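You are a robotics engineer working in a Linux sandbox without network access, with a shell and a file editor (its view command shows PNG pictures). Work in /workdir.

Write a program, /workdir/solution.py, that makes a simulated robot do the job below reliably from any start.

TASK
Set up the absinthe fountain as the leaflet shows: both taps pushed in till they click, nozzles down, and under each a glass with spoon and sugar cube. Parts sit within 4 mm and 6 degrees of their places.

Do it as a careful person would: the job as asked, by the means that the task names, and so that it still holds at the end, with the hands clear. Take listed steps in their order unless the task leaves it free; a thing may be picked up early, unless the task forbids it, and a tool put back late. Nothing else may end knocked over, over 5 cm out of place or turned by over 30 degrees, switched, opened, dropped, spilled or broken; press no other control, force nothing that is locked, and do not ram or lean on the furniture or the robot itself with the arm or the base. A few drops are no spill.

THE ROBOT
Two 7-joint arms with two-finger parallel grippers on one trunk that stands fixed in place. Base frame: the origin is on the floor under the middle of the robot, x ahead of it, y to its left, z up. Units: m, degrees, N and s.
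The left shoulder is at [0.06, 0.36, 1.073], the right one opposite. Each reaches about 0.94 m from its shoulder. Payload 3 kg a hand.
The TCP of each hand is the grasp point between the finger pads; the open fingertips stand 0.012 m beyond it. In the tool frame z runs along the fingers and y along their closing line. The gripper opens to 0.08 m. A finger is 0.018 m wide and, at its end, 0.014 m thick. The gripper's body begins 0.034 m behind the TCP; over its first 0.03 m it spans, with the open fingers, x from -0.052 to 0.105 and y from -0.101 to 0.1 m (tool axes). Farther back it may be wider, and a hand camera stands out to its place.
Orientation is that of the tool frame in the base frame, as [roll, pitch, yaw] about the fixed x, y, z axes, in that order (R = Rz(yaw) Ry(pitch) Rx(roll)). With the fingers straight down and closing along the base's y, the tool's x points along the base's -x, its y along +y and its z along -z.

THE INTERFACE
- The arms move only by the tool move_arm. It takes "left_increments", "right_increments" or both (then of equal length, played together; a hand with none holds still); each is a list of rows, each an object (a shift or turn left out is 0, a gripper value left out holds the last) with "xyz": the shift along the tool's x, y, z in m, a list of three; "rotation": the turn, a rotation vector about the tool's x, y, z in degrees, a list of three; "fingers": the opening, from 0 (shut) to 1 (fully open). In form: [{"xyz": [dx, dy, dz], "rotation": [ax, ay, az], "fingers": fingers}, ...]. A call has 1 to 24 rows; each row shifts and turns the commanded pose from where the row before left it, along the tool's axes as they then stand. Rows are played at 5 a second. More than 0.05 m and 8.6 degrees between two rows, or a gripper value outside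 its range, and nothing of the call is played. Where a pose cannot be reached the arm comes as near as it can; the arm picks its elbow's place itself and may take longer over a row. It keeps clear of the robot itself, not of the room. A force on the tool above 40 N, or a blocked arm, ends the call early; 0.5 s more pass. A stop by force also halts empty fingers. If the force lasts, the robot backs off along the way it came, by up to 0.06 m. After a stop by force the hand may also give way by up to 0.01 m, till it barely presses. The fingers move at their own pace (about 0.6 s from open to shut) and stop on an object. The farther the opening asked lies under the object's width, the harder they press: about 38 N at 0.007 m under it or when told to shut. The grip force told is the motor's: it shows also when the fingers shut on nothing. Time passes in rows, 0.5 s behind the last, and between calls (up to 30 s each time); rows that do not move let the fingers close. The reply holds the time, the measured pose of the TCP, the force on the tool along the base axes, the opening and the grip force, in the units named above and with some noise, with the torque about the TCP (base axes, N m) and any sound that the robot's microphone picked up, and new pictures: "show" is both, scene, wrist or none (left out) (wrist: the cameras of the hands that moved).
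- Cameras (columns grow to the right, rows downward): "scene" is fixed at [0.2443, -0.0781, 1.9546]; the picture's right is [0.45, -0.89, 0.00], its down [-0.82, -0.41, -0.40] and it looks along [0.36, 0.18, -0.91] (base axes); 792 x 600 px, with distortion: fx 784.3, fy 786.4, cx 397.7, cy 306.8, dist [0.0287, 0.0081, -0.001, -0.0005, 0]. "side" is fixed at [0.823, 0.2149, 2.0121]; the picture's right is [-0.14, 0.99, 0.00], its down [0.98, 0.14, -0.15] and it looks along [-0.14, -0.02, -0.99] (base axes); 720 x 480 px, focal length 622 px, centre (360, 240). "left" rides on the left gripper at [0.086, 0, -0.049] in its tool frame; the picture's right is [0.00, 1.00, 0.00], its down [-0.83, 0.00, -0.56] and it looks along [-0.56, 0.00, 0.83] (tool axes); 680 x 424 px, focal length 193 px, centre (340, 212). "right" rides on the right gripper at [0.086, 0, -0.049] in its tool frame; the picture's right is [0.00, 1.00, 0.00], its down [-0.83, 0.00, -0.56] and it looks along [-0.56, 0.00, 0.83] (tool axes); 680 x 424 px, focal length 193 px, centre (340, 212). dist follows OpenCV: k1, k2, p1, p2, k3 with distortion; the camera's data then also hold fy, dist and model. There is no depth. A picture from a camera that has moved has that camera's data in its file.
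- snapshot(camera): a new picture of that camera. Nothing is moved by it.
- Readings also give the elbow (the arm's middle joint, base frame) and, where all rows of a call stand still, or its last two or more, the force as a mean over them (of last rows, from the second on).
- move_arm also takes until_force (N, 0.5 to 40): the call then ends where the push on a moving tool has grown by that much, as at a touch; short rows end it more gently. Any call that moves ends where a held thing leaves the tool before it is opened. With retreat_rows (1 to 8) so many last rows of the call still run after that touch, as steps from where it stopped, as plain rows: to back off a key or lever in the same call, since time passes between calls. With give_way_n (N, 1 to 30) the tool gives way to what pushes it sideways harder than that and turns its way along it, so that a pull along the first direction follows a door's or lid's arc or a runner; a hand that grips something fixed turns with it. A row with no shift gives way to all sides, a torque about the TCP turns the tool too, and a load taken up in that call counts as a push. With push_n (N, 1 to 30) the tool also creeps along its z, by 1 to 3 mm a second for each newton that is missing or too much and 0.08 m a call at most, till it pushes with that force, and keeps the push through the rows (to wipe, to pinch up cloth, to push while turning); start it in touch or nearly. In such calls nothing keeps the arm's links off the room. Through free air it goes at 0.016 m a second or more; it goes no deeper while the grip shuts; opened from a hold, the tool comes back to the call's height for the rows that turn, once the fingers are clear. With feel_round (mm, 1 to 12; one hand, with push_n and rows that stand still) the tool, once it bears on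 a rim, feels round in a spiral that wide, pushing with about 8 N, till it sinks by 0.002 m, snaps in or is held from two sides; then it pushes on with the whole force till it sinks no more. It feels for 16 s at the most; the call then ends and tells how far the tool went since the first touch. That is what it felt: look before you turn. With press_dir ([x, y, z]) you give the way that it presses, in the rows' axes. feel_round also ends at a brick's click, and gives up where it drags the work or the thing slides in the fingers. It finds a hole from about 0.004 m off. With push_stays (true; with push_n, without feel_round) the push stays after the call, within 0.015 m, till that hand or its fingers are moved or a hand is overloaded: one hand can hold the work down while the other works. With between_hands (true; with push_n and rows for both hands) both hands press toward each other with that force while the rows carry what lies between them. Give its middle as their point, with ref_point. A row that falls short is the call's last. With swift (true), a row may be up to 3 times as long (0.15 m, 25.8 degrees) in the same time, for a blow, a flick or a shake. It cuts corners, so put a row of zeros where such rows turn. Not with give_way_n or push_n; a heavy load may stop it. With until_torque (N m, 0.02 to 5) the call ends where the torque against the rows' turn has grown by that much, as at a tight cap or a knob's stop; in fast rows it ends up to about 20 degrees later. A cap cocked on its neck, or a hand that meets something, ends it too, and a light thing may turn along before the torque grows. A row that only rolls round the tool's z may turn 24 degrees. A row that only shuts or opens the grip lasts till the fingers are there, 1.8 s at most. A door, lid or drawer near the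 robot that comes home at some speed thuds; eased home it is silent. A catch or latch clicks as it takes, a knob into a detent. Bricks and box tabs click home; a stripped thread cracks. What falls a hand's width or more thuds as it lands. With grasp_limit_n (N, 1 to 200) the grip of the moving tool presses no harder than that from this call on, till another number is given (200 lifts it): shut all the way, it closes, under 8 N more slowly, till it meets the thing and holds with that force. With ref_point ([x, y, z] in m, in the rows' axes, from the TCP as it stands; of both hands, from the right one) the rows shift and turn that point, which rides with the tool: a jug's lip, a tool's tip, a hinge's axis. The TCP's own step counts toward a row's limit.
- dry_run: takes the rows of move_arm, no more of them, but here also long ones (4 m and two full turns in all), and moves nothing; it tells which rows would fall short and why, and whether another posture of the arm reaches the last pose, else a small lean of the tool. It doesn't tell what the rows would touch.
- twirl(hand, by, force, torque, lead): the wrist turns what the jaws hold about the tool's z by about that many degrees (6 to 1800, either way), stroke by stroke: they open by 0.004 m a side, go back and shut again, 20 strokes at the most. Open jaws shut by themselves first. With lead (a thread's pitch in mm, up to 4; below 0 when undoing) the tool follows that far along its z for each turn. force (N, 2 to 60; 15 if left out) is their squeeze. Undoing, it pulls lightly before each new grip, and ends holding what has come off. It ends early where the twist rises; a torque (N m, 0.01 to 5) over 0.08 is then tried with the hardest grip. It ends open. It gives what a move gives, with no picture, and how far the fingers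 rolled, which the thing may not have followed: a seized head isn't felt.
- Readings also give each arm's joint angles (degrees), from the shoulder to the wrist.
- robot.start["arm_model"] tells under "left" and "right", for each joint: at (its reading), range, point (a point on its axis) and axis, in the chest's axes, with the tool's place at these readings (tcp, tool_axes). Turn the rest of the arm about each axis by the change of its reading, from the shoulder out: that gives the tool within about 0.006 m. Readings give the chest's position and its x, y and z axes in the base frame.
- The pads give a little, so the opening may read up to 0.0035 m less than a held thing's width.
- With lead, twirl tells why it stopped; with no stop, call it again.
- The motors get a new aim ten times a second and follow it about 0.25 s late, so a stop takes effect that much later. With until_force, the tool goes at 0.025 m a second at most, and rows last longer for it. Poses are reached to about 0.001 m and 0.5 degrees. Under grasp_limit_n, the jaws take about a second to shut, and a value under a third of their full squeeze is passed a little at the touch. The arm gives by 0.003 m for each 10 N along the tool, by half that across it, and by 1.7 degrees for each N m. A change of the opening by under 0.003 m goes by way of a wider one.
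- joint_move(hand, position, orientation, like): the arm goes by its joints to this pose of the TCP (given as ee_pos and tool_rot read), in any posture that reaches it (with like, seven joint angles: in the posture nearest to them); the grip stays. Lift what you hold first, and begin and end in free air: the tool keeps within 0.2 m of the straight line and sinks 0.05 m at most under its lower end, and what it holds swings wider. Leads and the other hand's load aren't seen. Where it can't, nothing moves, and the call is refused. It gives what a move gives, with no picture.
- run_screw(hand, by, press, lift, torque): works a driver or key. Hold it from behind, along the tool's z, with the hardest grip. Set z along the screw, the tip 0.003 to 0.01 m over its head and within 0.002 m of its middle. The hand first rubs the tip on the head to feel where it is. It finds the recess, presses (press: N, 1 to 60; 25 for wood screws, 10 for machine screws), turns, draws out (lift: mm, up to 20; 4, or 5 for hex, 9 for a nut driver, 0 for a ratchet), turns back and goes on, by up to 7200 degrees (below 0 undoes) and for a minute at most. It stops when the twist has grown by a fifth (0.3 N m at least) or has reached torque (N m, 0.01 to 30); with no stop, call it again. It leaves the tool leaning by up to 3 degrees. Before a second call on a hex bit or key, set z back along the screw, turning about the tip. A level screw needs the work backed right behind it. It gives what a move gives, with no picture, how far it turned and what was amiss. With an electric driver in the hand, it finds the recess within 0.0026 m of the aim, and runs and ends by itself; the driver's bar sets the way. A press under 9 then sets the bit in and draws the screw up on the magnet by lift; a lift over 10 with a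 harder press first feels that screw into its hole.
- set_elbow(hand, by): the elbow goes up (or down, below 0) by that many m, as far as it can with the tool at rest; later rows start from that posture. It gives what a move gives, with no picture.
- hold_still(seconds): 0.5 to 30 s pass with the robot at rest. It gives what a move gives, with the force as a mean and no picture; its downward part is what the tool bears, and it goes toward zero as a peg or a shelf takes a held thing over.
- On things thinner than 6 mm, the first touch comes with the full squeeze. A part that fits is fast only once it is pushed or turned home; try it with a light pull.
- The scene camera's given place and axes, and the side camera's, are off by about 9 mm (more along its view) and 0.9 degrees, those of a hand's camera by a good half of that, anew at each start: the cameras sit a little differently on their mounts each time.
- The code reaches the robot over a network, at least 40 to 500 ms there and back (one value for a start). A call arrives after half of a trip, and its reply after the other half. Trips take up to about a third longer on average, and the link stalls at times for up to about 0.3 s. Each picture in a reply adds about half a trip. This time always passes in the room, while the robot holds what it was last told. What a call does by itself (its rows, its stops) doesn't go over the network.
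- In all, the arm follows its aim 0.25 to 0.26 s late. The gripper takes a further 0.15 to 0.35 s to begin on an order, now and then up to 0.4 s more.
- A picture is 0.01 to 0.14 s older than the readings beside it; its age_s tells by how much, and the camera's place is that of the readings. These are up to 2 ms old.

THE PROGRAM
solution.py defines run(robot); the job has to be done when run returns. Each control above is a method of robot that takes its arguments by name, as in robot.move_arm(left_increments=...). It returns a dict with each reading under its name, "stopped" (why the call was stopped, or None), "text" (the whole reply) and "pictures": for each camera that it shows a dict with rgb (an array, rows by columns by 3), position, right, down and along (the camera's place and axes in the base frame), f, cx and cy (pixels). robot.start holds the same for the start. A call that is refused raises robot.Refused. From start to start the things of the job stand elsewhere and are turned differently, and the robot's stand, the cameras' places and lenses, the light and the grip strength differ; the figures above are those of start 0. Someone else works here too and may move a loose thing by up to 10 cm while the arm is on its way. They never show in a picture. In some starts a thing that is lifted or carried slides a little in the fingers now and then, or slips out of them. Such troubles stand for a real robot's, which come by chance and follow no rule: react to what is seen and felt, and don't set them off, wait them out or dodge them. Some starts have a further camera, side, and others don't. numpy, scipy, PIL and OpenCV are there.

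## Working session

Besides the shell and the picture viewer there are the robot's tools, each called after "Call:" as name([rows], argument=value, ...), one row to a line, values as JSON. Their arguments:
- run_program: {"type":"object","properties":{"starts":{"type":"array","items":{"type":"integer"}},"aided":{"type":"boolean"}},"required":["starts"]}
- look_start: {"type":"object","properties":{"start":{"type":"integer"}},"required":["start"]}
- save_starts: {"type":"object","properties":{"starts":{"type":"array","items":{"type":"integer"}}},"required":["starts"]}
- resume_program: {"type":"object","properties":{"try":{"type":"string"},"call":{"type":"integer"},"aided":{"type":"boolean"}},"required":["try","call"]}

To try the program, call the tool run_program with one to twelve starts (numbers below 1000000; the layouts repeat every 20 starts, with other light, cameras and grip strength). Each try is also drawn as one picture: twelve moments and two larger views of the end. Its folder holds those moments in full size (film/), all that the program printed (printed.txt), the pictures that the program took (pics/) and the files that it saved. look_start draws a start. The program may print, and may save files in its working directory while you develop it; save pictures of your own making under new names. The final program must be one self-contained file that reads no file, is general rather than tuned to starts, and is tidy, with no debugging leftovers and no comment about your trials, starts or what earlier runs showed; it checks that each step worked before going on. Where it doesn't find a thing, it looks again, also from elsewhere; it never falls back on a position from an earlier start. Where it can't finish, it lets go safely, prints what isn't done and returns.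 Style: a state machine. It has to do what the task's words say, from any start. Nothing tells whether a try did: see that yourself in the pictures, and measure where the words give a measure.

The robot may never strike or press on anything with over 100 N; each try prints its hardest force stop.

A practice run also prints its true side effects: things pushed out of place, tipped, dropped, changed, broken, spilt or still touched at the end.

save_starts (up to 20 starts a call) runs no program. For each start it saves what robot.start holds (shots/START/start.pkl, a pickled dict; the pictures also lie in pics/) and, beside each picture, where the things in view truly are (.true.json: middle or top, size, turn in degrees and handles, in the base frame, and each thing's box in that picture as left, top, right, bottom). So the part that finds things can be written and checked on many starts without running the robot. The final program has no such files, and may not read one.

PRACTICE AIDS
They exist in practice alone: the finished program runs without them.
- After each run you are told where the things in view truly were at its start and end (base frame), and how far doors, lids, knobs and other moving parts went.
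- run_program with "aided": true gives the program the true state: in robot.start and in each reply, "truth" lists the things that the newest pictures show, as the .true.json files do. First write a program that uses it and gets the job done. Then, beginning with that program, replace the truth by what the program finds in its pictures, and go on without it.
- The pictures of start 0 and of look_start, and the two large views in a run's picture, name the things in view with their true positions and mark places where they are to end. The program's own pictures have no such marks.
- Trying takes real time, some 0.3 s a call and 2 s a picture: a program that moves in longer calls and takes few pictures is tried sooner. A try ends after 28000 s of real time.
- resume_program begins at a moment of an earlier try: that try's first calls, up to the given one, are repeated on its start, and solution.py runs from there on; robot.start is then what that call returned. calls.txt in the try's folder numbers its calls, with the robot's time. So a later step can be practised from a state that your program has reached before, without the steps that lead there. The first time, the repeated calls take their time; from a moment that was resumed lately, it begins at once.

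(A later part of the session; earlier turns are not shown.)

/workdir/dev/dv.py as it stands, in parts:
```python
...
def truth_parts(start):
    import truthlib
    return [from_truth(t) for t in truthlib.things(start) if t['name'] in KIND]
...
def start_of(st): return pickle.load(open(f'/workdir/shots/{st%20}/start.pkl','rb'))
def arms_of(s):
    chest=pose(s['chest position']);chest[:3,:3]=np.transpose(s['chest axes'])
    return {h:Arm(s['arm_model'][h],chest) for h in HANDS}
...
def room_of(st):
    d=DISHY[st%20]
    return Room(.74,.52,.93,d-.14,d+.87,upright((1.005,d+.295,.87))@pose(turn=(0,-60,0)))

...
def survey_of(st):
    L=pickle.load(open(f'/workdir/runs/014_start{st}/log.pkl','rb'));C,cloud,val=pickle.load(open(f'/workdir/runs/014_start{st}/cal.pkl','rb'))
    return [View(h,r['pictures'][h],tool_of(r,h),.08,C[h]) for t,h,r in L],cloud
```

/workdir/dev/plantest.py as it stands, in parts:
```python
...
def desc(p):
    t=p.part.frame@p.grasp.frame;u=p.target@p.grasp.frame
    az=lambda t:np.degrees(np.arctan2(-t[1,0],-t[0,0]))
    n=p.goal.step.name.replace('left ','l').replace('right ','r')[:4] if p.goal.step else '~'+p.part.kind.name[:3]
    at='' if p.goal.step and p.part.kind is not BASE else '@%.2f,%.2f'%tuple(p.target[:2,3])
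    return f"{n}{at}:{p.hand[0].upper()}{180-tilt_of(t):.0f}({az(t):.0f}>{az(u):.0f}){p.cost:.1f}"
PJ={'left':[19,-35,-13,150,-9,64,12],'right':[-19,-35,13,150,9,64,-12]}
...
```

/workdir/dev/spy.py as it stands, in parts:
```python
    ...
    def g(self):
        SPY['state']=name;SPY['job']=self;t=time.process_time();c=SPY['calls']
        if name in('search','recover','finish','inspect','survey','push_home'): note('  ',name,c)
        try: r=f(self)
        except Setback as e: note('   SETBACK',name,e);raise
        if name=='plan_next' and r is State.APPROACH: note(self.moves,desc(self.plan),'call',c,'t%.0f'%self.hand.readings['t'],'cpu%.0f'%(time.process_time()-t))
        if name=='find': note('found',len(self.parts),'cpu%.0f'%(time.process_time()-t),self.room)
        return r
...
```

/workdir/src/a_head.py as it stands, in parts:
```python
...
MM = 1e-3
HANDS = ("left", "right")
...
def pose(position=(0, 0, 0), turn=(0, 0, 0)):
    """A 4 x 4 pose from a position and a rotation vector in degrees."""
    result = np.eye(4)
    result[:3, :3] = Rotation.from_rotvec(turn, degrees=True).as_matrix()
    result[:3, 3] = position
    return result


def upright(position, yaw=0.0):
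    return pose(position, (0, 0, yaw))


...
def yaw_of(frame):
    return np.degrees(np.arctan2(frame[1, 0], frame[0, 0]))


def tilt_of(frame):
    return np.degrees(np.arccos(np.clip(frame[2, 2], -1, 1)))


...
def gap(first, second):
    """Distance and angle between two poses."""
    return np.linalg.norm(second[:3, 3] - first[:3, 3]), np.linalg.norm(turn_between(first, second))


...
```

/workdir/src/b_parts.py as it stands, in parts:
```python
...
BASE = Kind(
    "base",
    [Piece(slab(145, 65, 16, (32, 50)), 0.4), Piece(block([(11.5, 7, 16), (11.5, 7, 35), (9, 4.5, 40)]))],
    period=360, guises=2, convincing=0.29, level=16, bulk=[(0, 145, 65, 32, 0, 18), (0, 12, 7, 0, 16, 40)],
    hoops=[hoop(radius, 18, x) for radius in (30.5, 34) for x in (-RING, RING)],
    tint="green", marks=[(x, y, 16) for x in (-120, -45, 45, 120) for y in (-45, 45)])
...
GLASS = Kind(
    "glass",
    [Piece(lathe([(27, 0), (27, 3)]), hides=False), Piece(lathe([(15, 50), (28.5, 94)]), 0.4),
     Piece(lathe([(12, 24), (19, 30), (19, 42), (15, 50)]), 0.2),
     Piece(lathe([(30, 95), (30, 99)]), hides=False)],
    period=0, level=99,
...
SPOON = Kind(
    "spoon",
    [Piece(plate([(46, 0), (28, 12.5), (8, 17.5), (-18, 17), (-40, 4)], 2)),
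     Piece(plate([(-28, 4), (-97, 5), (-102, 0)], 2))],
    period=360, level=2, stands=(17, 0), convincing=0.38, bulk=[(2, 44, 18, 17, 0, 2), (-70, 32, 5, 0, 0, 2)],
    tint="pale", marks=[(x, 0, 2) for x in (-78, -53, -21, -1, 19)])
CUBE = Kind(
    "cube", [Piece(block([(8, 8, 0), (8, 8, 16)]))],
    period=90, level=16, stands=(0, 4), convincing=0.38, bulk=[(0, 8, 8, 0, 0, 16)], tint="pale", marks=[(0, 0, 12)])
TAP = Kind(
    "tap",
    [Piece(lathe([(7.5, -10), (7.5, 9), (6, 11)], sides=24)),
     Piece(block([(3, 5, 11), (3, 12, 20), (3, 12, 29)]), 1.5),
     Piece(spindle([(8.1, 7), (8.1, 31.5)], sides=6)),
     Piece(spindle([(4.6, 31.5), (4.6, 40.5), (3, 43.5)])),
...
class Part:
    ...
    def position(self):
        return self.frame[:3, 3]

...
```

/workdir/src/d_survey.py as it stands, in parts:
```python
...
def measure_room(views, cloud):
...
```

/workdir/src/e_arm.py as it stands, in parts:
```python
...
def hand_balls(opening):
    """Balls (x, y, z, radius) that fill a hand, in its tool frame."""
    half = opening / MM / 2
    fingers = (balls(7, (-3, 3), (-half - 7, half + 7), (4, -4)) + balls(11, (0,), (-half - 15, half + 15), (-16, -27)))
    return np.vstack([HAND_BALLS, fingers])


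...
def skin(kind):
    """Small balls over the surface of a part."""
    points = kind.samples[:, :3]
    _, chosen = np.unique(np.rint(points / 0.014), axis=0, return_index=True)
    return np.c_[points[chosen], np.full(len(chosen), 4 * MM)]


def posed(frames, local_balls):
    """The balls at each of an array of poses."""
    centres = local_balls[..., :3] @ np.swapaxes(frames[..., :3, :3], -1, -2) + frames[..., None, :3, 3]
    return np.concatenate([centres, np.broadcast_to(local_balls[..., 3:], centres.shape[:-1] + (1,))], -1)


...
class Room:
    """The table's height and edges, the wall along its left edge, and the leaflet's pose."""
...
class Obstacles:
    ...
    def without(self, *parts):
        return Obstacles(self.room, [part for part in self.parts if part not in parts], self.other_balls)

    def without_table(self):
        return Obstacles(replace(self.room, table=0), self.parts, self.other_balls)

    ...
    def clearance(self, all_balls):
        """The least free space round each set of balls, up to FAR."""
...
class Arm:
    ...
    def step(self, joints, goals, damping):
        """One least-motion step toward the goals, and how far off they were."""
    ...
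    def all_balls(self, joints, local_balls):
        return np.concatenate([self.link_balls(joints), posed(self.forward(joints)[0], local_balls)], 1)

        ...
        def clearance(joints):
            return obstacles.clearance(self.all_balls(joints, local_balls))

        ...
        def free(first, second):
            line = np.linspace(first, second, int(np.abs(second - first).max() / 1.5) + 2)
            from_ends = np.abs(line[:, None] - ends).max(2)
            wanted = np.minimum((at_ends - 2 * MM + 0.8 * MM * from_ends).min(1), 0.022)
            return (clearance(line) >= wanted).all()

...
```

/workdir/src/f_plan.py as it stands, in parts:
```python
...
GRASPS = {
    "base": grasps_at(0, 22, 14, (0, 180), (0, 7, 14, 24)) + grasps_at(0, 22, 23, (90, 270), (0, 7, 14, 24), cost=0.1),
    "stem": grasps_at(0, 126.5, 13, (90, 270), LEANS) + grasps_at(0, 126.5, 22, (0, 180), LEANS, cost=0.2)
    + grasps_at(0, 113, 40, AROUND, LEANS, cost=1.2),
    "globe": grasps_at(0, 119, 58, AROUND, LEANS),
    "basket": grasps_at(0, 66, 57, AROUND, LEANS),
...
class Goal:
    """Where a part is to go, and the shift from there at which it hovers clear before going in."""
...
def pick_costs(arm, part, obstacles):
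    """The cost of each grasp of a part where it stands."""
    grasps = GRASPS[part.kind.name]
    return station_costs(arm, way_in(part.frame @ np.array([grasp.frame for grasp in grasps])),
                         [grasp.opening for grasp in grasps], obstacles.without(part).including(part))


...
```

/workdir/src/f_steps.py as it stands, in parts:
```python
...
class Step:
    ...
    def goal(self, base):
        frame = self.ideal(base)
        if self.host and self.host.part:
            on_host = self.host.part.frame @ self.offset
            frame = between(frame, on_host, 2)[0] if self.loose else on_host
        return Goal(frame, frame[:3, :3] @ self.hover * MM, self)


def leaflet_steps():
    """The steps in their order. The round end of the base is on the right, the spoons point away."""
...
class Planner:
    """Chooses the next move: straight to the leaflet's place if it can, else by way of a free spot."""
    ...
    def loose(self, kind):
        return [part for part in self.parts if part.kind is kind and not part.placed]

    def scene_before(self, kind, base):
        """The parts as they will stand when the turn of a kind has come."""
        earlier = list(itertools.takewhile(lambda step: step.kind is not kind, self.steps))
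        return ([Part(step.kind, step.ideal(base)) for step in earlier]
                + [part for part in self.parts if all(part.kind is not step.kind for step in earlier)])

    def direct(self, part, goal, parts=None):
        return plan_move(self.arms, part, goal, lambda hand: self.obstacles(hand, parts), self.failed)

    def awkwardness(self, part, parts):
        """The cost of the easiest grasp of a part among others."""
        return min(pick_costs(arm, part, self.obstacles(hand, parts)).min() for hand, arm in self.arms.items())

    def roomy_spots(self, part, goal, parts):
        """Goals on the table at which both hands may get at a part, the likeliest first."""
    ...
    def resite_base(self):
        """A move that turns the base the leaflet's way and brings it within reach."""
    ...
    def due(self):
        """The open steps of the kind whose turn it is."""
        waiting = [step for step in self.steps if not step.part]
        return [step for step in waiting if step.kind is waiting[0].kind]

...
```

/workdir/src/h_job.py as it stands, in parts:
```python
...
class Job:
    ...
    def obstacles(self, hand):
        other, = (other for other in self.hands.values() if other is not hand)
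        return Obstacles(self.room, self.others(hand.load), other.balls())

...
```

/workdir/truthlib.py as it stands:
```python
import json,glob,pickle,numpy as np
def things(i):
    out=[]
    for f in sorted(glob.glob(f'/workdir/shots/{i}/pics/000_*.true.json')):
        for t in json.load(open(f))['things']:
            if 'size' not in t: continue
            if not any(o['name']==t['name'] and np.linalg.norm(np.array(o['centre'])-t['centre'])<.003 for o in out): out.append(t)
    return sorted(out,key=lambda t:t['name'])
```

```bash
cd /workdir; ps aux | grep python | head -5; cat src/f_steps.py | sed -n 50,200p
```

```text
agent     3754  0.0  0.0   4320  2680 ?        S    21:28   0:00 grep python
    """Chooses the next move: straight to the leaflet's place if it can, else by way of a free spot."""

    def __init__(self, arms, parked, room, parts, steps):
        self.arms, self.parked, self.room, self.parts, self.steps = arms, parked, room, parts, steps
        self.base = next(part for part in parts if part.kind is BASE)
        self.failed = []

    def obstacles(self, hand, parts=None):
        other, = (balls for name, balls in self.parked.items() if name != hand)
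        return Obstacles(self.room, self.parts if parts is None else parts, other)

    def loose(self, kind):
        return [part for part in self.parts if part.kind is kind and not part.placed]

    def scene_before(self, kind, base):
        """The parts as they will stand when the turn of a kind has come."""
        earlier = list(itertools.takewhile(lambda step: step.kind is not kind, self.steps))
        return ([Part(step.kind, step.ideal(base)) for step in earlier]
                + [part for part in self.parts if all(part.kind is not step.kind for step in earlier)])

    def direct(self, part, goal, parts=None):
        return plan_move(self.arms, part, goal, lambda hand: self.obstacles(hand, parts), self.failed)

    def awkwardness(self, part, parts):
        """The cost of the easiest grasp of a part among others."""
        return min(pick_costs(arm, part, self.obstacles(hand, parts)).min() for hand, arm in self.arms.items())

    def roomy_spots(self, part, goal, parts):
        """Goals on the table at which both hands may get at a part, the likeliest first."""
        room, yaw = self.room, yaw_of(goal.frame)
        frames = np.array([upright((x, y, room.table), yaw)
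                           for x in np.arange(room.front + 0.04, room.back - 0.04, 0.03)
                           for y in np.arange(room.right + 0.05, room.wall - 0.1, 0.03)])
        obstacles = Obstacles(room, parts).without(part).without_table()
        grip = GRASPS[part.kind.name][0].frame[2, 3]
        room_for_hand = np.array([[0, 0, grip, 0.025], [-0.02, 0, grip + 0.09, 0.07]])
        crowding = (Obstacles.FAR - obstacles.clearance(posed(frames, room_for_hand)[:, :, None])).sum(1)
        stretch = np.max([np.linalg.norm(frames[:, :2, 3] - arm.shoulder[:2], axis=1) for arm in self.arms.values()], axis=0)
        way = [np.linalg.norm(frames[:, :2, 3] - end.frame[:2, 3], axis=1) for end in (part, goal)]
        cost = np.maximum(stretch - 0.72, 0) / 0.05 + crowding / 0.03 + way[1]
        usable = (obstacles.clearance(posed(frames, skin(part.kind))) > 0.015) & (way[0] > 0.08)
        return [Goal(frames[k], np.array([0, 0, 0.014])) for k in np.argsort(cost) if usable[k]]

    def staged(self, part, goal, later):
        """The first of two moves that take a part to a goal; the second must work in the later scene."""
        if not np.isfinite(self.awkwardness(part, self.parts)):
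            return None
        spots = [step.goal(self.base.frame) for step in self.due() if step is not goal.step and step.kind is part.kind]
        if part.kind not in (SPOON, TAP):
            spots = self.roomy_spots(part, goal, self.parts + later)[:30]
        found, rest = [], [other for other in later if other is not part]
        for spot in spots:
            first = self.direct(part, replace(spot, step=None))
            second = first and self.direct(Part(part.kind, spot.frame), goal, rest)
            if second:
                found.append((first.cost + second.cost, first))
            if len(found) == 3:
                break
        return min(found, key=lambda item: item[0], default=(0, None))[1]

    def set_aside(self, part):
        """A move to a spot from which a part can go to its place when its turn has come."""
        step = next(step for step in self.steps if step.kind is part.kind and not step.part)
        return self.staged(part, step.goal(self.base.frame), self.scene_before(part.kind, self.base.frame))

    def make_room(self, part):
        """A move that takes a tall neighbour out of the way of the hand."""
        neighbours = [other for kind in (GLASS, STEM, GLOBE, BASKET, LID) for other in self.loose(kind)
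                      if other is not part and gap(part.frame, other.frame)[0] < 0.16]
        neighbours.sort(key=lambda other: (self.awkwardness(part, [item for item in self.parts if item is not other]),
                                           gap(part.frame, other.frame)[0]))
        return next(filter(None, map(self.set_aside, neighbours)), None)

    @cached_property
    def working_poses(self):
        """For the spoons, cubes and taps: the tool poses, in the base's frame, that are clear of the fountain."""
        found, site = [], upright((self.room.front + 0.1, 0, self.room.table), -90)
        for step in self.steps[7:]:
            kind, frame = step.kind, step.ideal(site)
            tools = np.array([frame @ upright((0, 0, 0), turn) @ grasp.frame
                              for turn in range(0, 360, kind.period) for grasp in GRASPS[kind.name]])
            built = Obstacles(self.room, [part for part in self.scene_before(kind, site) if part not in self.parts])
            ways = np.stack(way_out(tools) + [shifted(tools, frame[:3, :3] @ step.hover * MM)], 1)
            free = built.clearance(posed(ways, hand_balls(GRASPS[kind.name][0].release))).min(1)
            found.append(inverse(site) @ ways[free > min(free.max() - MM, 4 * MM)][:, [0, -1]])
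        return found

    def spare_reach(self, sites):
        """The reach that the arms would have to spare where it is tightest, for each pose of the base."""
        return np.min([np.max([arm.spare_reach(sites[:, None, None] @ tools).min(2).max(1) for arm in self.arms.values()], axis=0)
                       for tools in self.working_poses], axis=0)

    def base_stands_well(self):
        return abs(wrap(yaw_of(self.base.frame) + 90)) < 30 and self.spare_reach(self.base.frame[None])[0] > 15 * MM

    def resite_base(self):
        """A move that turns the base the leaflet's way and brings it within reach."""
        shifts = np.arange(-0.105, 0.106, 0.015)
        sites = np.array([upright(self.base.position + (x, y, 0), yaw)
                          for x in shifts for y in shifts for yaw in range(-114, -77, 6)])
        reach = self.spare_reach(sites)
        sites, reach = sites[reach > 18 * MM], reach[reach > 18 * MM]
        free = Obstacles(self.room, self.parts).without(self.base).without_table().clearance(posed(sites, skin(BASE)))
        cost = (np.maximum(0.04 - reach, 0) / 0.015 + (Obstacles.FAR - free) / 0.01
                + np.linalg.norm(sites[:, :3, 3] - self.base.position, axis=1) / 0.04 + np.abs(sites[:, 0, 0]) * 2)
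        plans = (self.direct(self.base, Goal(sites[k], np.array([0, 0, 8 * MM]), self.steps[0]))
                 for k in np.argsort(cost)[:60:3] if free[k] > 5 * MM)
        return next(filter(None, plans), None)

    def clear_ahead(self):
        """A move that takes a part away from where the fountain would shut it in."""
        for step in self.steps[5::2]:
            later = self.scene_before(step.kind, self.base.frame)
            for part in self.loose(step.kind):
                if self.awkwardness(part, later) > 2:
                    plan = self.set_aside(part) or self.make_room(part)
                    if plan:
                        return plan
        return None

    def due(self):
        """The open steps of the kind whose turn it is."""
        waiting = [step for step in self.steps if not step.part]
        return [step for step in waiting if step.kind is waiting[0].kind]

    def next_move(self):
        due = self.due()
        if due[0].kind is BASE:
            return self.resite_base()
        plan = self.clear_ahead() if due[0].kind is STEM else None
        if plan:
            return plan
        goals, parts = [step.goal(self.base.frame) for step in due], self.loose(due[0].kind)
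        plans = {(part, goal.step): self.direct(part, goal) for part in parts for goal in goals}

        def cost(pair):
            return plans[pair].cost if plans[pair] else 10

        for pairs in sorted((list(zip(order, due)) for order in itertools.permutations(parts)),
                            key=lambda pairs: sum(map(cost, pairs))):
            for part, step in sorted(pairs, key=cost, reverse=due[0].kind is SPOON):
                plan = plans[part, step] or self.staged(part, step.goal(self.base.frame), self.parts)
                if plan:
                    return plan
        return next(filter(None, map(self.make_room, parts)), None)
```

```bash
cd /workdir; sed -i 's/"stem": grasps_at(0, 126.5, 13, (90, 270), LEANS) + grasps_at(0, 126.5, 22, (0, 180), LEANS, cost=0.2)/"stem": grasps_at(0, 126.5, 13, (0, 180), LEANS) + grasps_at(0, 126.5, 22, (90, 270), LEANS, cost=0.1)/' src/f_plan.py; grep -n '"stem"' src/f_plan.py
cat > /tmp/t4.py <<'E'
import sys
st=int(sys.argv[1]);sys.argv=sys.argv[:1]
exec(open('/workdir/dev/plantest.py').read())
P=truth_parts(st);arms=arms_of(start_of(st));room=room_of(st);S=leaflet_steps()
parked={h:arms[h].all_balls(np.array([PJ[h]],float),hand_balls(.08))[0] for h in HANDS}
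pl=Planner(arms,parked,room,P,S);B=pl.base.frame
for p in P: print(p.kind.name,p.position[:2],round(yaw_of(p.frame)),end='; ')
later=pl.scene_before(GLASS,B);goal=S[5].goal(B)
print()
for part in pl.loose(GLASS):
    print('glass',part.position,[pick_costs(arms[h],part,pl.obstacles(h,later)).min() for h in HANDS])
part=pl.loose(GLASS)[0]
for s in pl.roomy_spots(part,goal,later)[:8]:
    w=Part(GLASS,s.frame);print(s.frame[:2,3],[np.isfinite(pick_costs(arms[h],w,pl.obstacles(h,later))).sum() for h in HANDS],end=' ')
    a=pl.direct(w,goal,[o for o in later if o is not part]);print(a and desc(a))
E
(timeout 200 python3 /tmp/t4.py 13 > /tmp/f1 & timeout 200 python3 /tmp/t4.py 16 > /tmp/f2; wait); cat /tmp/f1 /tmp/f2
```

```text
32:    "stem": grasps_at(0, 126.5, 13, (0, 180), LEANS) + grasps_at(0, 126.5, 22, (90, 270), LEANS, cost=0.1)
glass [ 0.8  -0.02] 121; glass [ 0.93 -0.12] 81; spoon [ 0.66 -0.02] -9; spoon [ 0.65 -0.08] -9; base [0.73 0.19] -94; globe [0.77 0.48] 65; lid [0.75 0.61] 146; stem [0.57 0.46] 112; tap [0.55 0.2 ] 2; tap [0.55 0.1 ] 2; basket [0.58 0.35] -27; spoon rest [ 0.64 -0.05] -99; cube [ 0.83 -0.15] -59; cube [ 0.67 -0.27] -170; dish [ 0.66 -0.18] 0; tap block [0.57 0.15] -88; 
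glass [ 0.8  -0.02  0.74] [np.float64(0.23892284326797958), np.float64(0.2389228432679778)]
glass [ 0.93 -0.12  0.74] [np.float64(inf), np.float64(0.6213683400465173)]
[ 0.56 -0.25] [np.int64(152), np.int64(285)] lgla:L36(-79>-79)3.3
[0.56 0.29] [np.int64(252), np.int64(54)] lgla:L36(-79>-79)1.8
[ 0.74 -0.1 ] [np.int64(97), np.int64(219)] lgla:L36(-64>-64)3.4
[ 0.56 -0.28] [np.int64(91), np.int64(284)] lgla:L36(-79>-79)3.4
[0.59 0.29] [np.int64(224), np.int64(31)] lgla:L36(-79>-79)1.8
[ 0.59 -0.28] [np.int64(73), np.int64(285)] lgla:L36(-79>-79)3.5
[0.56 0.32] [np.int64(259), np.int64(34)] lgla:L36(-79>-79)1.8
[0.62 0.29] [np.int64(155), np.int64(14)] lgla:L36(-79>-79)1.8
glass [ 0.81 -0.15] 0; glass [ 0.93 -0.16] 111; spoon [ 0.63 -0.1 ] 19; spoon [ 0.65 -0.16] 19; base [0.78 0.1 ] -96; globe [0.6  0.27] -70; lid [0.59 0.43] 142; stem [0.81 0.45] -97; tap [0.58 0.12] 15; tap [0.6  0.03] 15; basket [0.72 0.37] 153; spoon rest [ 0.62 -0.13] -71; cube [ 0.55 -0.28] 152; cube [ 0.56 -0.24] 100; dish [ 0.66 -0.28] 0; tap block [0.61 0.08] -75; 
glass [ 0.81 -0.15  0.74] [np.float64(1.3488421013529932), np.float64(0.23617238954156566)]
glass [ 0.93 -0.16  0.74] [np.float64(inf), np.float64(0.6013622980351314)]
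[ 0.56 -0.04] [np.int64(253), np.int64(274)] lgla:L36(-66>-66)3.1
[0.56 0.23] [np.int64(268), np.int64(153)] lgla:L36(-81>-81)2.0
[0.59 0.23] [np.int64(266), np.int64(141)] lgla:L36(-81>-81)2.0
[0.56 0.26] [np.int64(275), np.int64(129)] lgla:L36(-81>-81)2.0
[ 0.71 -0.1 ] [np.int64(144), np.int64(223)] lgla:L36(-81>-81)3.2
[0.62 0.23] [np.int64(257), np.int64(82)] lgla:L36(-81>-81)2.0
[0.59 0.26] [np.int64(269), np.int64(78)] lgla:L36(-81>-81)2.0
[0.56 0.29] [np.int64(283), np.int64(70)] lgla:L36(-81>-81)2.0
```

```bash
cd /workdir; python3 - <<'E'
import truthlib
for i in range(20):
    print(i,[(t['centre'],t['yaw'],t['size']) for t in truthlib.things(i) if t['name']=='leaflet'])
E
python3 - <<'E'
exec(open('/workdir/dev/dv.py').read())
for st in (26,33,36):
    V,c=survey_of(st);r=measure_room(V,c);print(st,r.front,r.back,r.right,r.wall,r.leaflet[:3,3],r.leaflet[:3,2])
E
```

```text
0 []
1 []
2 []
3 []
4 []
5 []
6 []
7 []
8 []
9 []
10 []
11 []
12 []
13 []
14 []
15 []
16 []
17 []
18 []
19 []
26 0.5114972591400146 0.9285620168034672 -0.4279974102973938 0.5785096287727356 [1.   0.11 0.87] [-0.86 -0.06  0.5 ]
33 0.5114972591400146 0.9350403997191232 -0.3289967179298401 0.6790103316307068 [1.01 0.26 0.87] [-0.87  0.04  0.5 ]
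36 0.5114972591400146 0.937763486639077 -0.4294974207878113 0.5785096287727356 [1.01 0.14 0.87] [-0.86 -0.03  0.5 ]
```

```bash
cd /workdir; python3 - <<'E'
s=open('dev/dv.py').read()
s=s.replace("return Room(.74,.52,.93,d-.14,d+.87,upright((1.005,d+.295,.87))@pose(turn=(0,-60,0)))","by=[p for p in truth_parts(st%20) if p.kind is BASE][0].position[1]\n    return Room(.74,.511,.93,d-.143,d+.864,upright((1.005,by+.04,.87))@pose(turn=(0,-60,0)))")
open('dev/dv.py','w').write(s)
E
sed -n '/^def routes/,/^def tool_path/p' src/f_plan.py
cat > /tmp/t4.py <<'E'
import sys
st=int(sys.argv[1]);sys.argv=sys.argv[:1]
exec(open('/workdir/dev/plantest.py').read())
P=truth_parts(st);arms=arms_of(start_of(st));room=room_of(st);S=leaflet_steps()
parked={h:arms[h].all_balls(np.array([PJ[h]],float),hand_balls(.08))[0] for h in HANDS}
pl=Planner(arms,parked,room,P,S)
for p in P: print(p.kind.name,p.position[:2],round(yaw_of(p.frame)),end='; ')
p=pl.resite_base();pl.base.frame=p.goal.frame;B=pl.base.frame;print(desc(p))
later=pl.scene_before(CUBE,B)
for part in pl.loose(CUBE):
    print('cube',part.position,[pick_costs(arms[h],part,pl.obstacles(h,later)).min() for h in HANDS],[pick_costs(arms[h],part,pl.obstacles(h,P)).min() for h in HANDS])
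    for h in HANDS:
        c=pick_costs(arms[h],part,pl.obstacles(h,later));print(h,[(round(180-tilt_of(g.frame)),round(x,1)) for g,x in zip(GRASPS['cube'],c) if np.isfinite(x)])
E
(timeout 200 python3 /tmp/t4.py 1 > /tmp/f1 & timeout 200 python3 /tmp/t4.py 15 > /tmp/f2; wait); cat /tmp/f1 /tmp/f2 | sed 's/np.float64//g'
```

```text
def routes(start, end, grasp, part, obstacles):
    """Free routes for hand and part, each with its cost, the best first."""
    hand, off_table = posed(grasp.frame, hand_balls(grasp.width)), obstacles.without_table()
    backward = -unit((end @ grasp.frame)[:3, 2] * (1, 1, 0)) * 0.08
    entries = [np.zeros(3), backward, np.array([-0.09, 0, 0]), backward + (-0.07, 0, 0)]
    level = end[2, 3] - start[2, 3]
    least = first_lift(part.kind)
    lifts = sorted({least, 0.045, 0.08, 0.125, 0.17, max(level, least)})
    found = []
    for detour in (0.0, min(start[0, 3], end[0, 3] - 0.19)):
        for lift, entry in itertools.product(lifts, entries):
            route = Route(lift, detour, entry)
            path = dense([raised(start, least)] + route.waypoints(start, end), 0.02, 12)
            free = np.minimum(obstacles.clearance(posed(path, hand)), off_table.clearance(posed(path, skin(part.kind))))
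            from_ends = np.linalg.norm(path[:, None, :3, 3] - path[[0, -1], :3, 3], axis=2).min(1)
            length = np.linalg.norm(np.diff(path[:, :3, 3], axis=0), axis=1).sum()
            if free.min() > MM:
                cost = tightness(free + 0.3 * np.maximum(0.04 - from_ends, 0) - 4 * MM).max() + length + 2 * lift
                found.append((cost, route))
        if any(np.isfinite(cost) for cost, _ in found):
            break
    return sorted((item for item in found if np.isfinite(item[0])), key=lambda item: item[0])


def tool_path(start, target, hover, grasp, route):
glass [ 0.88 -0.35] -177; glass [ 0.78 -0.24] -112; spoon [ 0.63 -0.1 ] 3; spoon [ 0.64 -0.17] 3; base [0.76 0.1 ] -76; globe [0.57 0.3 ] -30; lid [0.76 0.48] -25; stem [0.78 0.37] 116; tap [0.56 0.14] 15; tap [0.59 0.04] 15; basket [0.59 0.44] 151; spoon rest [ 0.62 -0.14] -87; cube [ 0.9  -0.09] 3; cube [ 0.78 -0.17] -55; dish [ 0.66 -0.28] 0; base@0.76,0.10:L0(-90>-90)1.2
cube [ 0.9  -0.09  0.74] [(inf), (inf)] [(inf), (1.227573253663876)]
left []
right []
cube [ 0.78 -0.17  0.74] [(inf), (0.6018126628132974)] [(inf), (0.6018126628132974)]
left []
right [(0, (0.9)), (0, (0.9)), (12, (0.7)), (12, (0.7)), (24, (0.6)), (24, (0.6)), (36, (0.6)), (48, (1.1)), (0, (0.9)), (0, (0.9)), (12, (0.7)), (12, (0.7)), (24, (0.6)), (24, (0.6)), (36, (0.6)), (48, (0.6)), (0, (0.9)), (0, (0.9)), (12, (0.7)), (12, (0.7)), (24, (0.9)), (24, (0.9)), (0, (0.9)), (0, (0.9)), (12, (1.3)), (12, (1.3))]
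glass [ 0.78 -0.02] 2; glass [ 0.83 -0.17] 150; spoon [0.65 0.03] 13; spoon [ 0.67 -0.04] 13; base [0.81 0.21] -90; globe [0.73 0.47] 21; lid [0.75 0.67] 169; stem [0.59 0.47] 11; tap [0.59 0.34] 18; tap [0.62 0.25] 18; basket [0.59 0.57] -71; spoon rest [ 0.64 -0.01] -77; cube [ 0.89 -0.09] -122; cube [0.7  0.14] 4; dish [ 0.66 -0.14] 0; tap block [0.62 0.3 ] -72; base@0.80,0.27:L0(84>84)1.1
cube [ 0.89 -0.09  0.74] [(inf), (inf)] [(inf), (inf)]
left []
right []
cube [0.7  0.14 0.74] [(inf), (inf)] [(0.6018126628132974), (0.6018126628132974)]
left []
right []
```

```bash
cd /workdir; cat >> /tmp/t4.py <<'E'
part=pl.loose(CUBE)[0];goal=S[9].goal(B)
h='right';c=pick_costs(arms[h],part,pl.obstacles(h,P))
for g,x in zip(GRASPS['cube'],c):
    if np.isfinite(x): print(round(180-tilt_of(g.frame)),(part.frame@g.frame)[:3,2],(part.frame@g.frame)[:3,0],x)
for s in pl.roomy_spots(part,goal,P+later)[:10]:
    a=pl.direct(part,s);print(s.frame[:2,3],a and desc(a),end=' ')
    a=pl.direct(Part(CUBE,s.frame),goal,[o for o in later if o is not part]);print(a and desc(a))
E
timeout 200 python3 /tmp/t4.py 1 | tail -16
```

```text
left []
right []
cube [ 0.78 -0.17  0.74] [np.float64(inf), np.float64(0.6018126628132974)] [np.float64(inf), np.float64(0.6018126628132974)]
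left []
right [(0, np.float64(0.9)), (0, np.float64(0.9)), (12, np.float64(0.7)), (12, np.float64(0.7)), (24, np.float64(0.6)), (24, np.float64(0.6)), (36, np.float64(0.6)), (48, np.float64(1.1)), (0, np.float64(0.9)), (0, np.float64(0.9)), (12, np.float64(0.7)), (12, np.float64(0.7)), (24, np.float64(0.6)), (24, np.float64(0.6)), (36, np.float64(0.6)), (48, np.float64(0.6)), (0, np.float64(0.9)), (0, np.float64(0.9)), (12, np.float64(0.7)), (12, np.float64(0.7)), (24, np.float64(0.9)), (24, np.float64(0.9)), (0, np.float64(0.9)), (0, np.float64(0.9)), (12, np.float64(1.3)), (12, np.float64(1.3))]
48 [ 0.74  0.04 -0.67] [0.67 0.04 0.74] 1.227573253663876
[ 0.55 -0.05] None lcub:L24(-90>-90)3.9
[ 0.55 -0.02] None lcub:L24(-90>-90)4.2
[ 0.58 -0.05] None None
[ 0.58 -0.02] None None
[ 0.61 -0.05] None None
[ 0.61 -0.02] None None
[ 0.55 -0.23] None lcub:L24(-90>-90)4.0
[0.55 0.01] None lcub:L24(-0>-90)5.4
[0.64 0.1 ] None None
[0.55 0.07] None lcub:L24(-90>-90)4.3
```

```bash
cd /workdir; python3 - <<'E'
s=open('src/f_steps.py').read()
i=s.index("    def roomy_spots");j=s.index("    def set_aside")
s=s[:i]+'''    def roomy_spots(self, part, toward, parts, for_both):
        """Goals on the table, turned like a pose and near it, at which one or both hands have room; the best first."""
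        room = self.room
        frames = np.array([upright((x, y, room.table), yaw_of(toward))
                           for x in np.arange(room.front + 0.04, room.back - 0.04, 0.03)
                           for y in np.arange(room.right + 0.05, room.wall - 0.1, 0.03)])
        obstacles = Obstacles(room, parts).without(part).without_table()
        grip = GRASPS[part.kind.name][0].frame[2, 3]
        room_for_hand = np.array([[0, 0, grip, 0.025], [-0.02, 0, grip + 0.09, 0.07]])
        crowding = (Obstacles.FAR - obstacles.clearance(posed(frames, room_for_hand)[:, :, None])).sum(1)
        stretch = np.sort([np.linalg.norm(frames[:, :2, 3] - arm.shoulder[:2], axis=1) for arm in self.arms.values()], axis=0)
        cost = (np.maximum(stretch[int(for_both)] - 0.72, 0) / 0.05 + crowding / 0.03
                + np.linalg.norm(frames[:, :2, 3] - toward[:2, 3], axis=1) * (1 if for_both else 4))
        usable = ((obstacles.clearance(posed(frames, skin(part.kind))) > 0.015)
                  & (np.linalg.norm(frames[:, :2, 3] - part.position[:2], axis=1) > 0.06))
        chosen = []
        for k in np.argsort(cost):
            if usable[k] and all(gap(frames[k], frames[other])[0] > 0.035 for other in chosen):
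                chosen.append(k)
                yield Goal(frames[k], np.array([0, 0, 0.014]))

    def staged(self, part, goal, later):
        """The first of the moves that take a part to a goal; the rest must work in the later scene."""
        if not np.isfinite(self.awkwardness(part, self.parts)):
            return None
        if part.kind in (SPOON, TAP):
            spots = [replace(step.goal(self.base.frame), step=None) for step in self.due()
                     if step is not goal.step and step.kind is SPOON]
        else:
            spots = itertools.islice(self.roomy_spots(part, goal.frame, self.parts + later, True), 12)
        found, rest = [], [other for other in later if other is not part]
        for spot in spots:
            first = self.direct(part, spot)
            second = first and self.direct(Part(part.kind, spot.frame), goal, rest)
            if second:
                found.append((first.cost + second.cost, first))
            if len(found) == 2:
                break
        if found:
            return min(found, key=lambda item: item[0])[1]
        if part.kind in (SPOON, TAP) or self.awkwardness(part, later) < 0.8:
            return None
        spots = itertools.islice(self.roomy_spots(part, part.frame, self.parts + later, False), 12)
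        return next(filter(None, (self.direct(part, spot) for spot in spots
                                  if self.awkwardness(Part(part.kind, spot.frame), rest) < 0.8)), None)

'''+s[j:]
open('src/f_steps.py','w').write(s)
s=open('src/f_plan.py').read()
s=s.replace('''            from_ends = np.linalg.norm(path[:, None, :3, 3] - path[[0, -1], :3, 3], axis=2).min(1)
''','''            from_start, from_end = np.linalg.norm(path[:, :3, 3] - path[[0, -1], None, :3, 3], axis=2)
            from_ends = np.minimum(from_start, from_end)
            free += max(3 * MM - free[0], 0) * (from_start < 0.03)
''')
open('src/f_plan.py','w').write(s)
E
export OMP_NUM_THREADS=1; (timeout 500 python3 dev/plantest.py 1 13 7 11 > /tmp/f1 2>&1 &  timeout 500 python3 dev/plantest.py 15 16 2 12 > /tmp/f2 2>&1; wait); cat /tmp/f1 /tmp/f2
```

```text
1 [10] base@0.76,0.10:L0(-76>-90)1.2 stem:L0(-154>180)1.6 glob:L0(90>30)3.0 bask:L12(-14>-15)2.9 lid:L12(65>45)2.4 rgla:R36(98>90)1.8 ~gla@0.61,0.10:R12(3>-0)2.1 lgla:L36(-60>-60)2.5 lspo:L10(3>-0)3.5 rspo:L10(3>-0)3.0 rcub:R24(35>90)3.8 LEFT CUBE!! rtap:R24(15>90)2.9 ltap:L18(15>-90)3.0 t64
13 [70] stem:L0(22>-4)2.0 glob:L0(-55>-34)2.3 bask:L0(-147>-154)2.5 lid:L12(71>71)2.2 lgla:L36(-44>-64)3.8 rgla:R48(21>41)2.9 lspo:L10(-9>-4)3.7 rspo:L10(-9>-4)3.0 rcub:R24(31>86)3.7 lcub:L48(100>86)7.5 ltap:L30(2>-94)2.9 rtap:L24(2>86)2.9 t42
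7 [5] base@0.78,0.27:L0(89>84)1.2 stem:L24(51>-6)2.9 glob:L0(-39>-66)2.6 bask:L0(62>69)2.6 lid:L0(41>39)1.8 rgla:R48(30>24)2.4 lgla:L48(-50>-51)4.0 lspo:L10(-13>-6)3.6 rspo:L10(-13>-6)3.1 rcub:L24(13>84)3.9 lcub:L24(-176>-96)4.8 rtap:L24(11>84)2.8 ltap:L24(11>-96)2.9 t45
11 [-42] base@0.77,0.19:L0(-76>-96)1.2 stem:L0(-47>-6)2.3 glob:L0(-52>-66)2.7 bask:L0(-91>-96)2.7 lid:L0(74>69)2.1 rgla:R36(61>69)3.2 lgla:L36(-56>-66)3.4 lspo:L20(-26>-6)3.8 rspo:L10(-26>-6)3.1 rcub:R48(-128>-96)3.8 lcub:L24(2>-96)5.4 ltap:L24(4>-96)2.9 rtap:L18(4>84)3.3 t37
15 [-12] base@0.80,0.27:L0(90>84)1.1 ~gla@0.58,0.13:R12(15>9)1.6 ~gla@0.55,-0.11:R12(17>24)1.6 ~cub@0.55,-0.23:R12(-176>84)4.2 stem:L0(-79>-6)2.5 glob:L0(-39>24)2.9 bask:L0(4>9)3.0 lid:L24(79>69)2.5 rgla:L36(54>54)2.2 lgla:L36(-81>-81)3.0 lspo:L10(13>-6)3.8 rspo:L10(13>-6)3.2 lcub:L24(-96>-96)4.6 RIGHT CUBE!! rtap:L24(18>84)2.9 ltap:L24(18>-96)3.0 t99
16 [61] stem:L0(-7>-6)1.8 glob:L12(5>-21)2.5 bask:L12(-27>-21)2.9 lid:L12(-53>-51)1.9 rgla:R36(90>84)1.7 ~gla@0.55,0.22:R48(21>24)3.8 lgla:L36(-81>-81)2.0 lspo:L10(19>-6)3.8 rspo:L10(19>-6)3.3 rcub:R24(62>84)3.9 lcub:L24(-80>-96)4.3 rtap:R24(15>84)2.8 ltap:L24(15>-96)3.1 t59
2 [8] base@0.78,0.21:L0(90>84)1.0 ~cub@0.55,-0.14:L0(175>174)2.5 stem:L0(-47>-6)2.5 glob:L0(-153>-81)2.9 bask:L0(-65>-66)2.9 lid:L12(-27>-21)1.9 rgla:R36(55>54)1.8 lgla:L36(-45>-66)3.7 lspo:L10(-3>-6)3.5 rspo:L10(-3>-6)3.0 rcub:R48(-96>-96)4.2 lcub:L24(-85>-96)4.5 ltap:L24(1>-96)2.7 rtap:L18(1>84)3.2 t64
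12 [-4] base@0.79,0.28:L0(92>84)1.1 stem:L0(17>84)2.6 glob:L0(-156>-81)2.9 bask:L0(22>24)2.9 lid:L0(47>54)2.2 lgla:L36(-57>-66)3.4 rgla:R48(20>39)3.8 lspo:L10(9>-6)3.7 rspo:L10(9>-6)3.2 lcub:L24(-25>-96)4.7 rcub:L48(-165>-96)5.6 rtap:L24(5>84)2.6 ltap:L24(5>-96)2.9 t36
```

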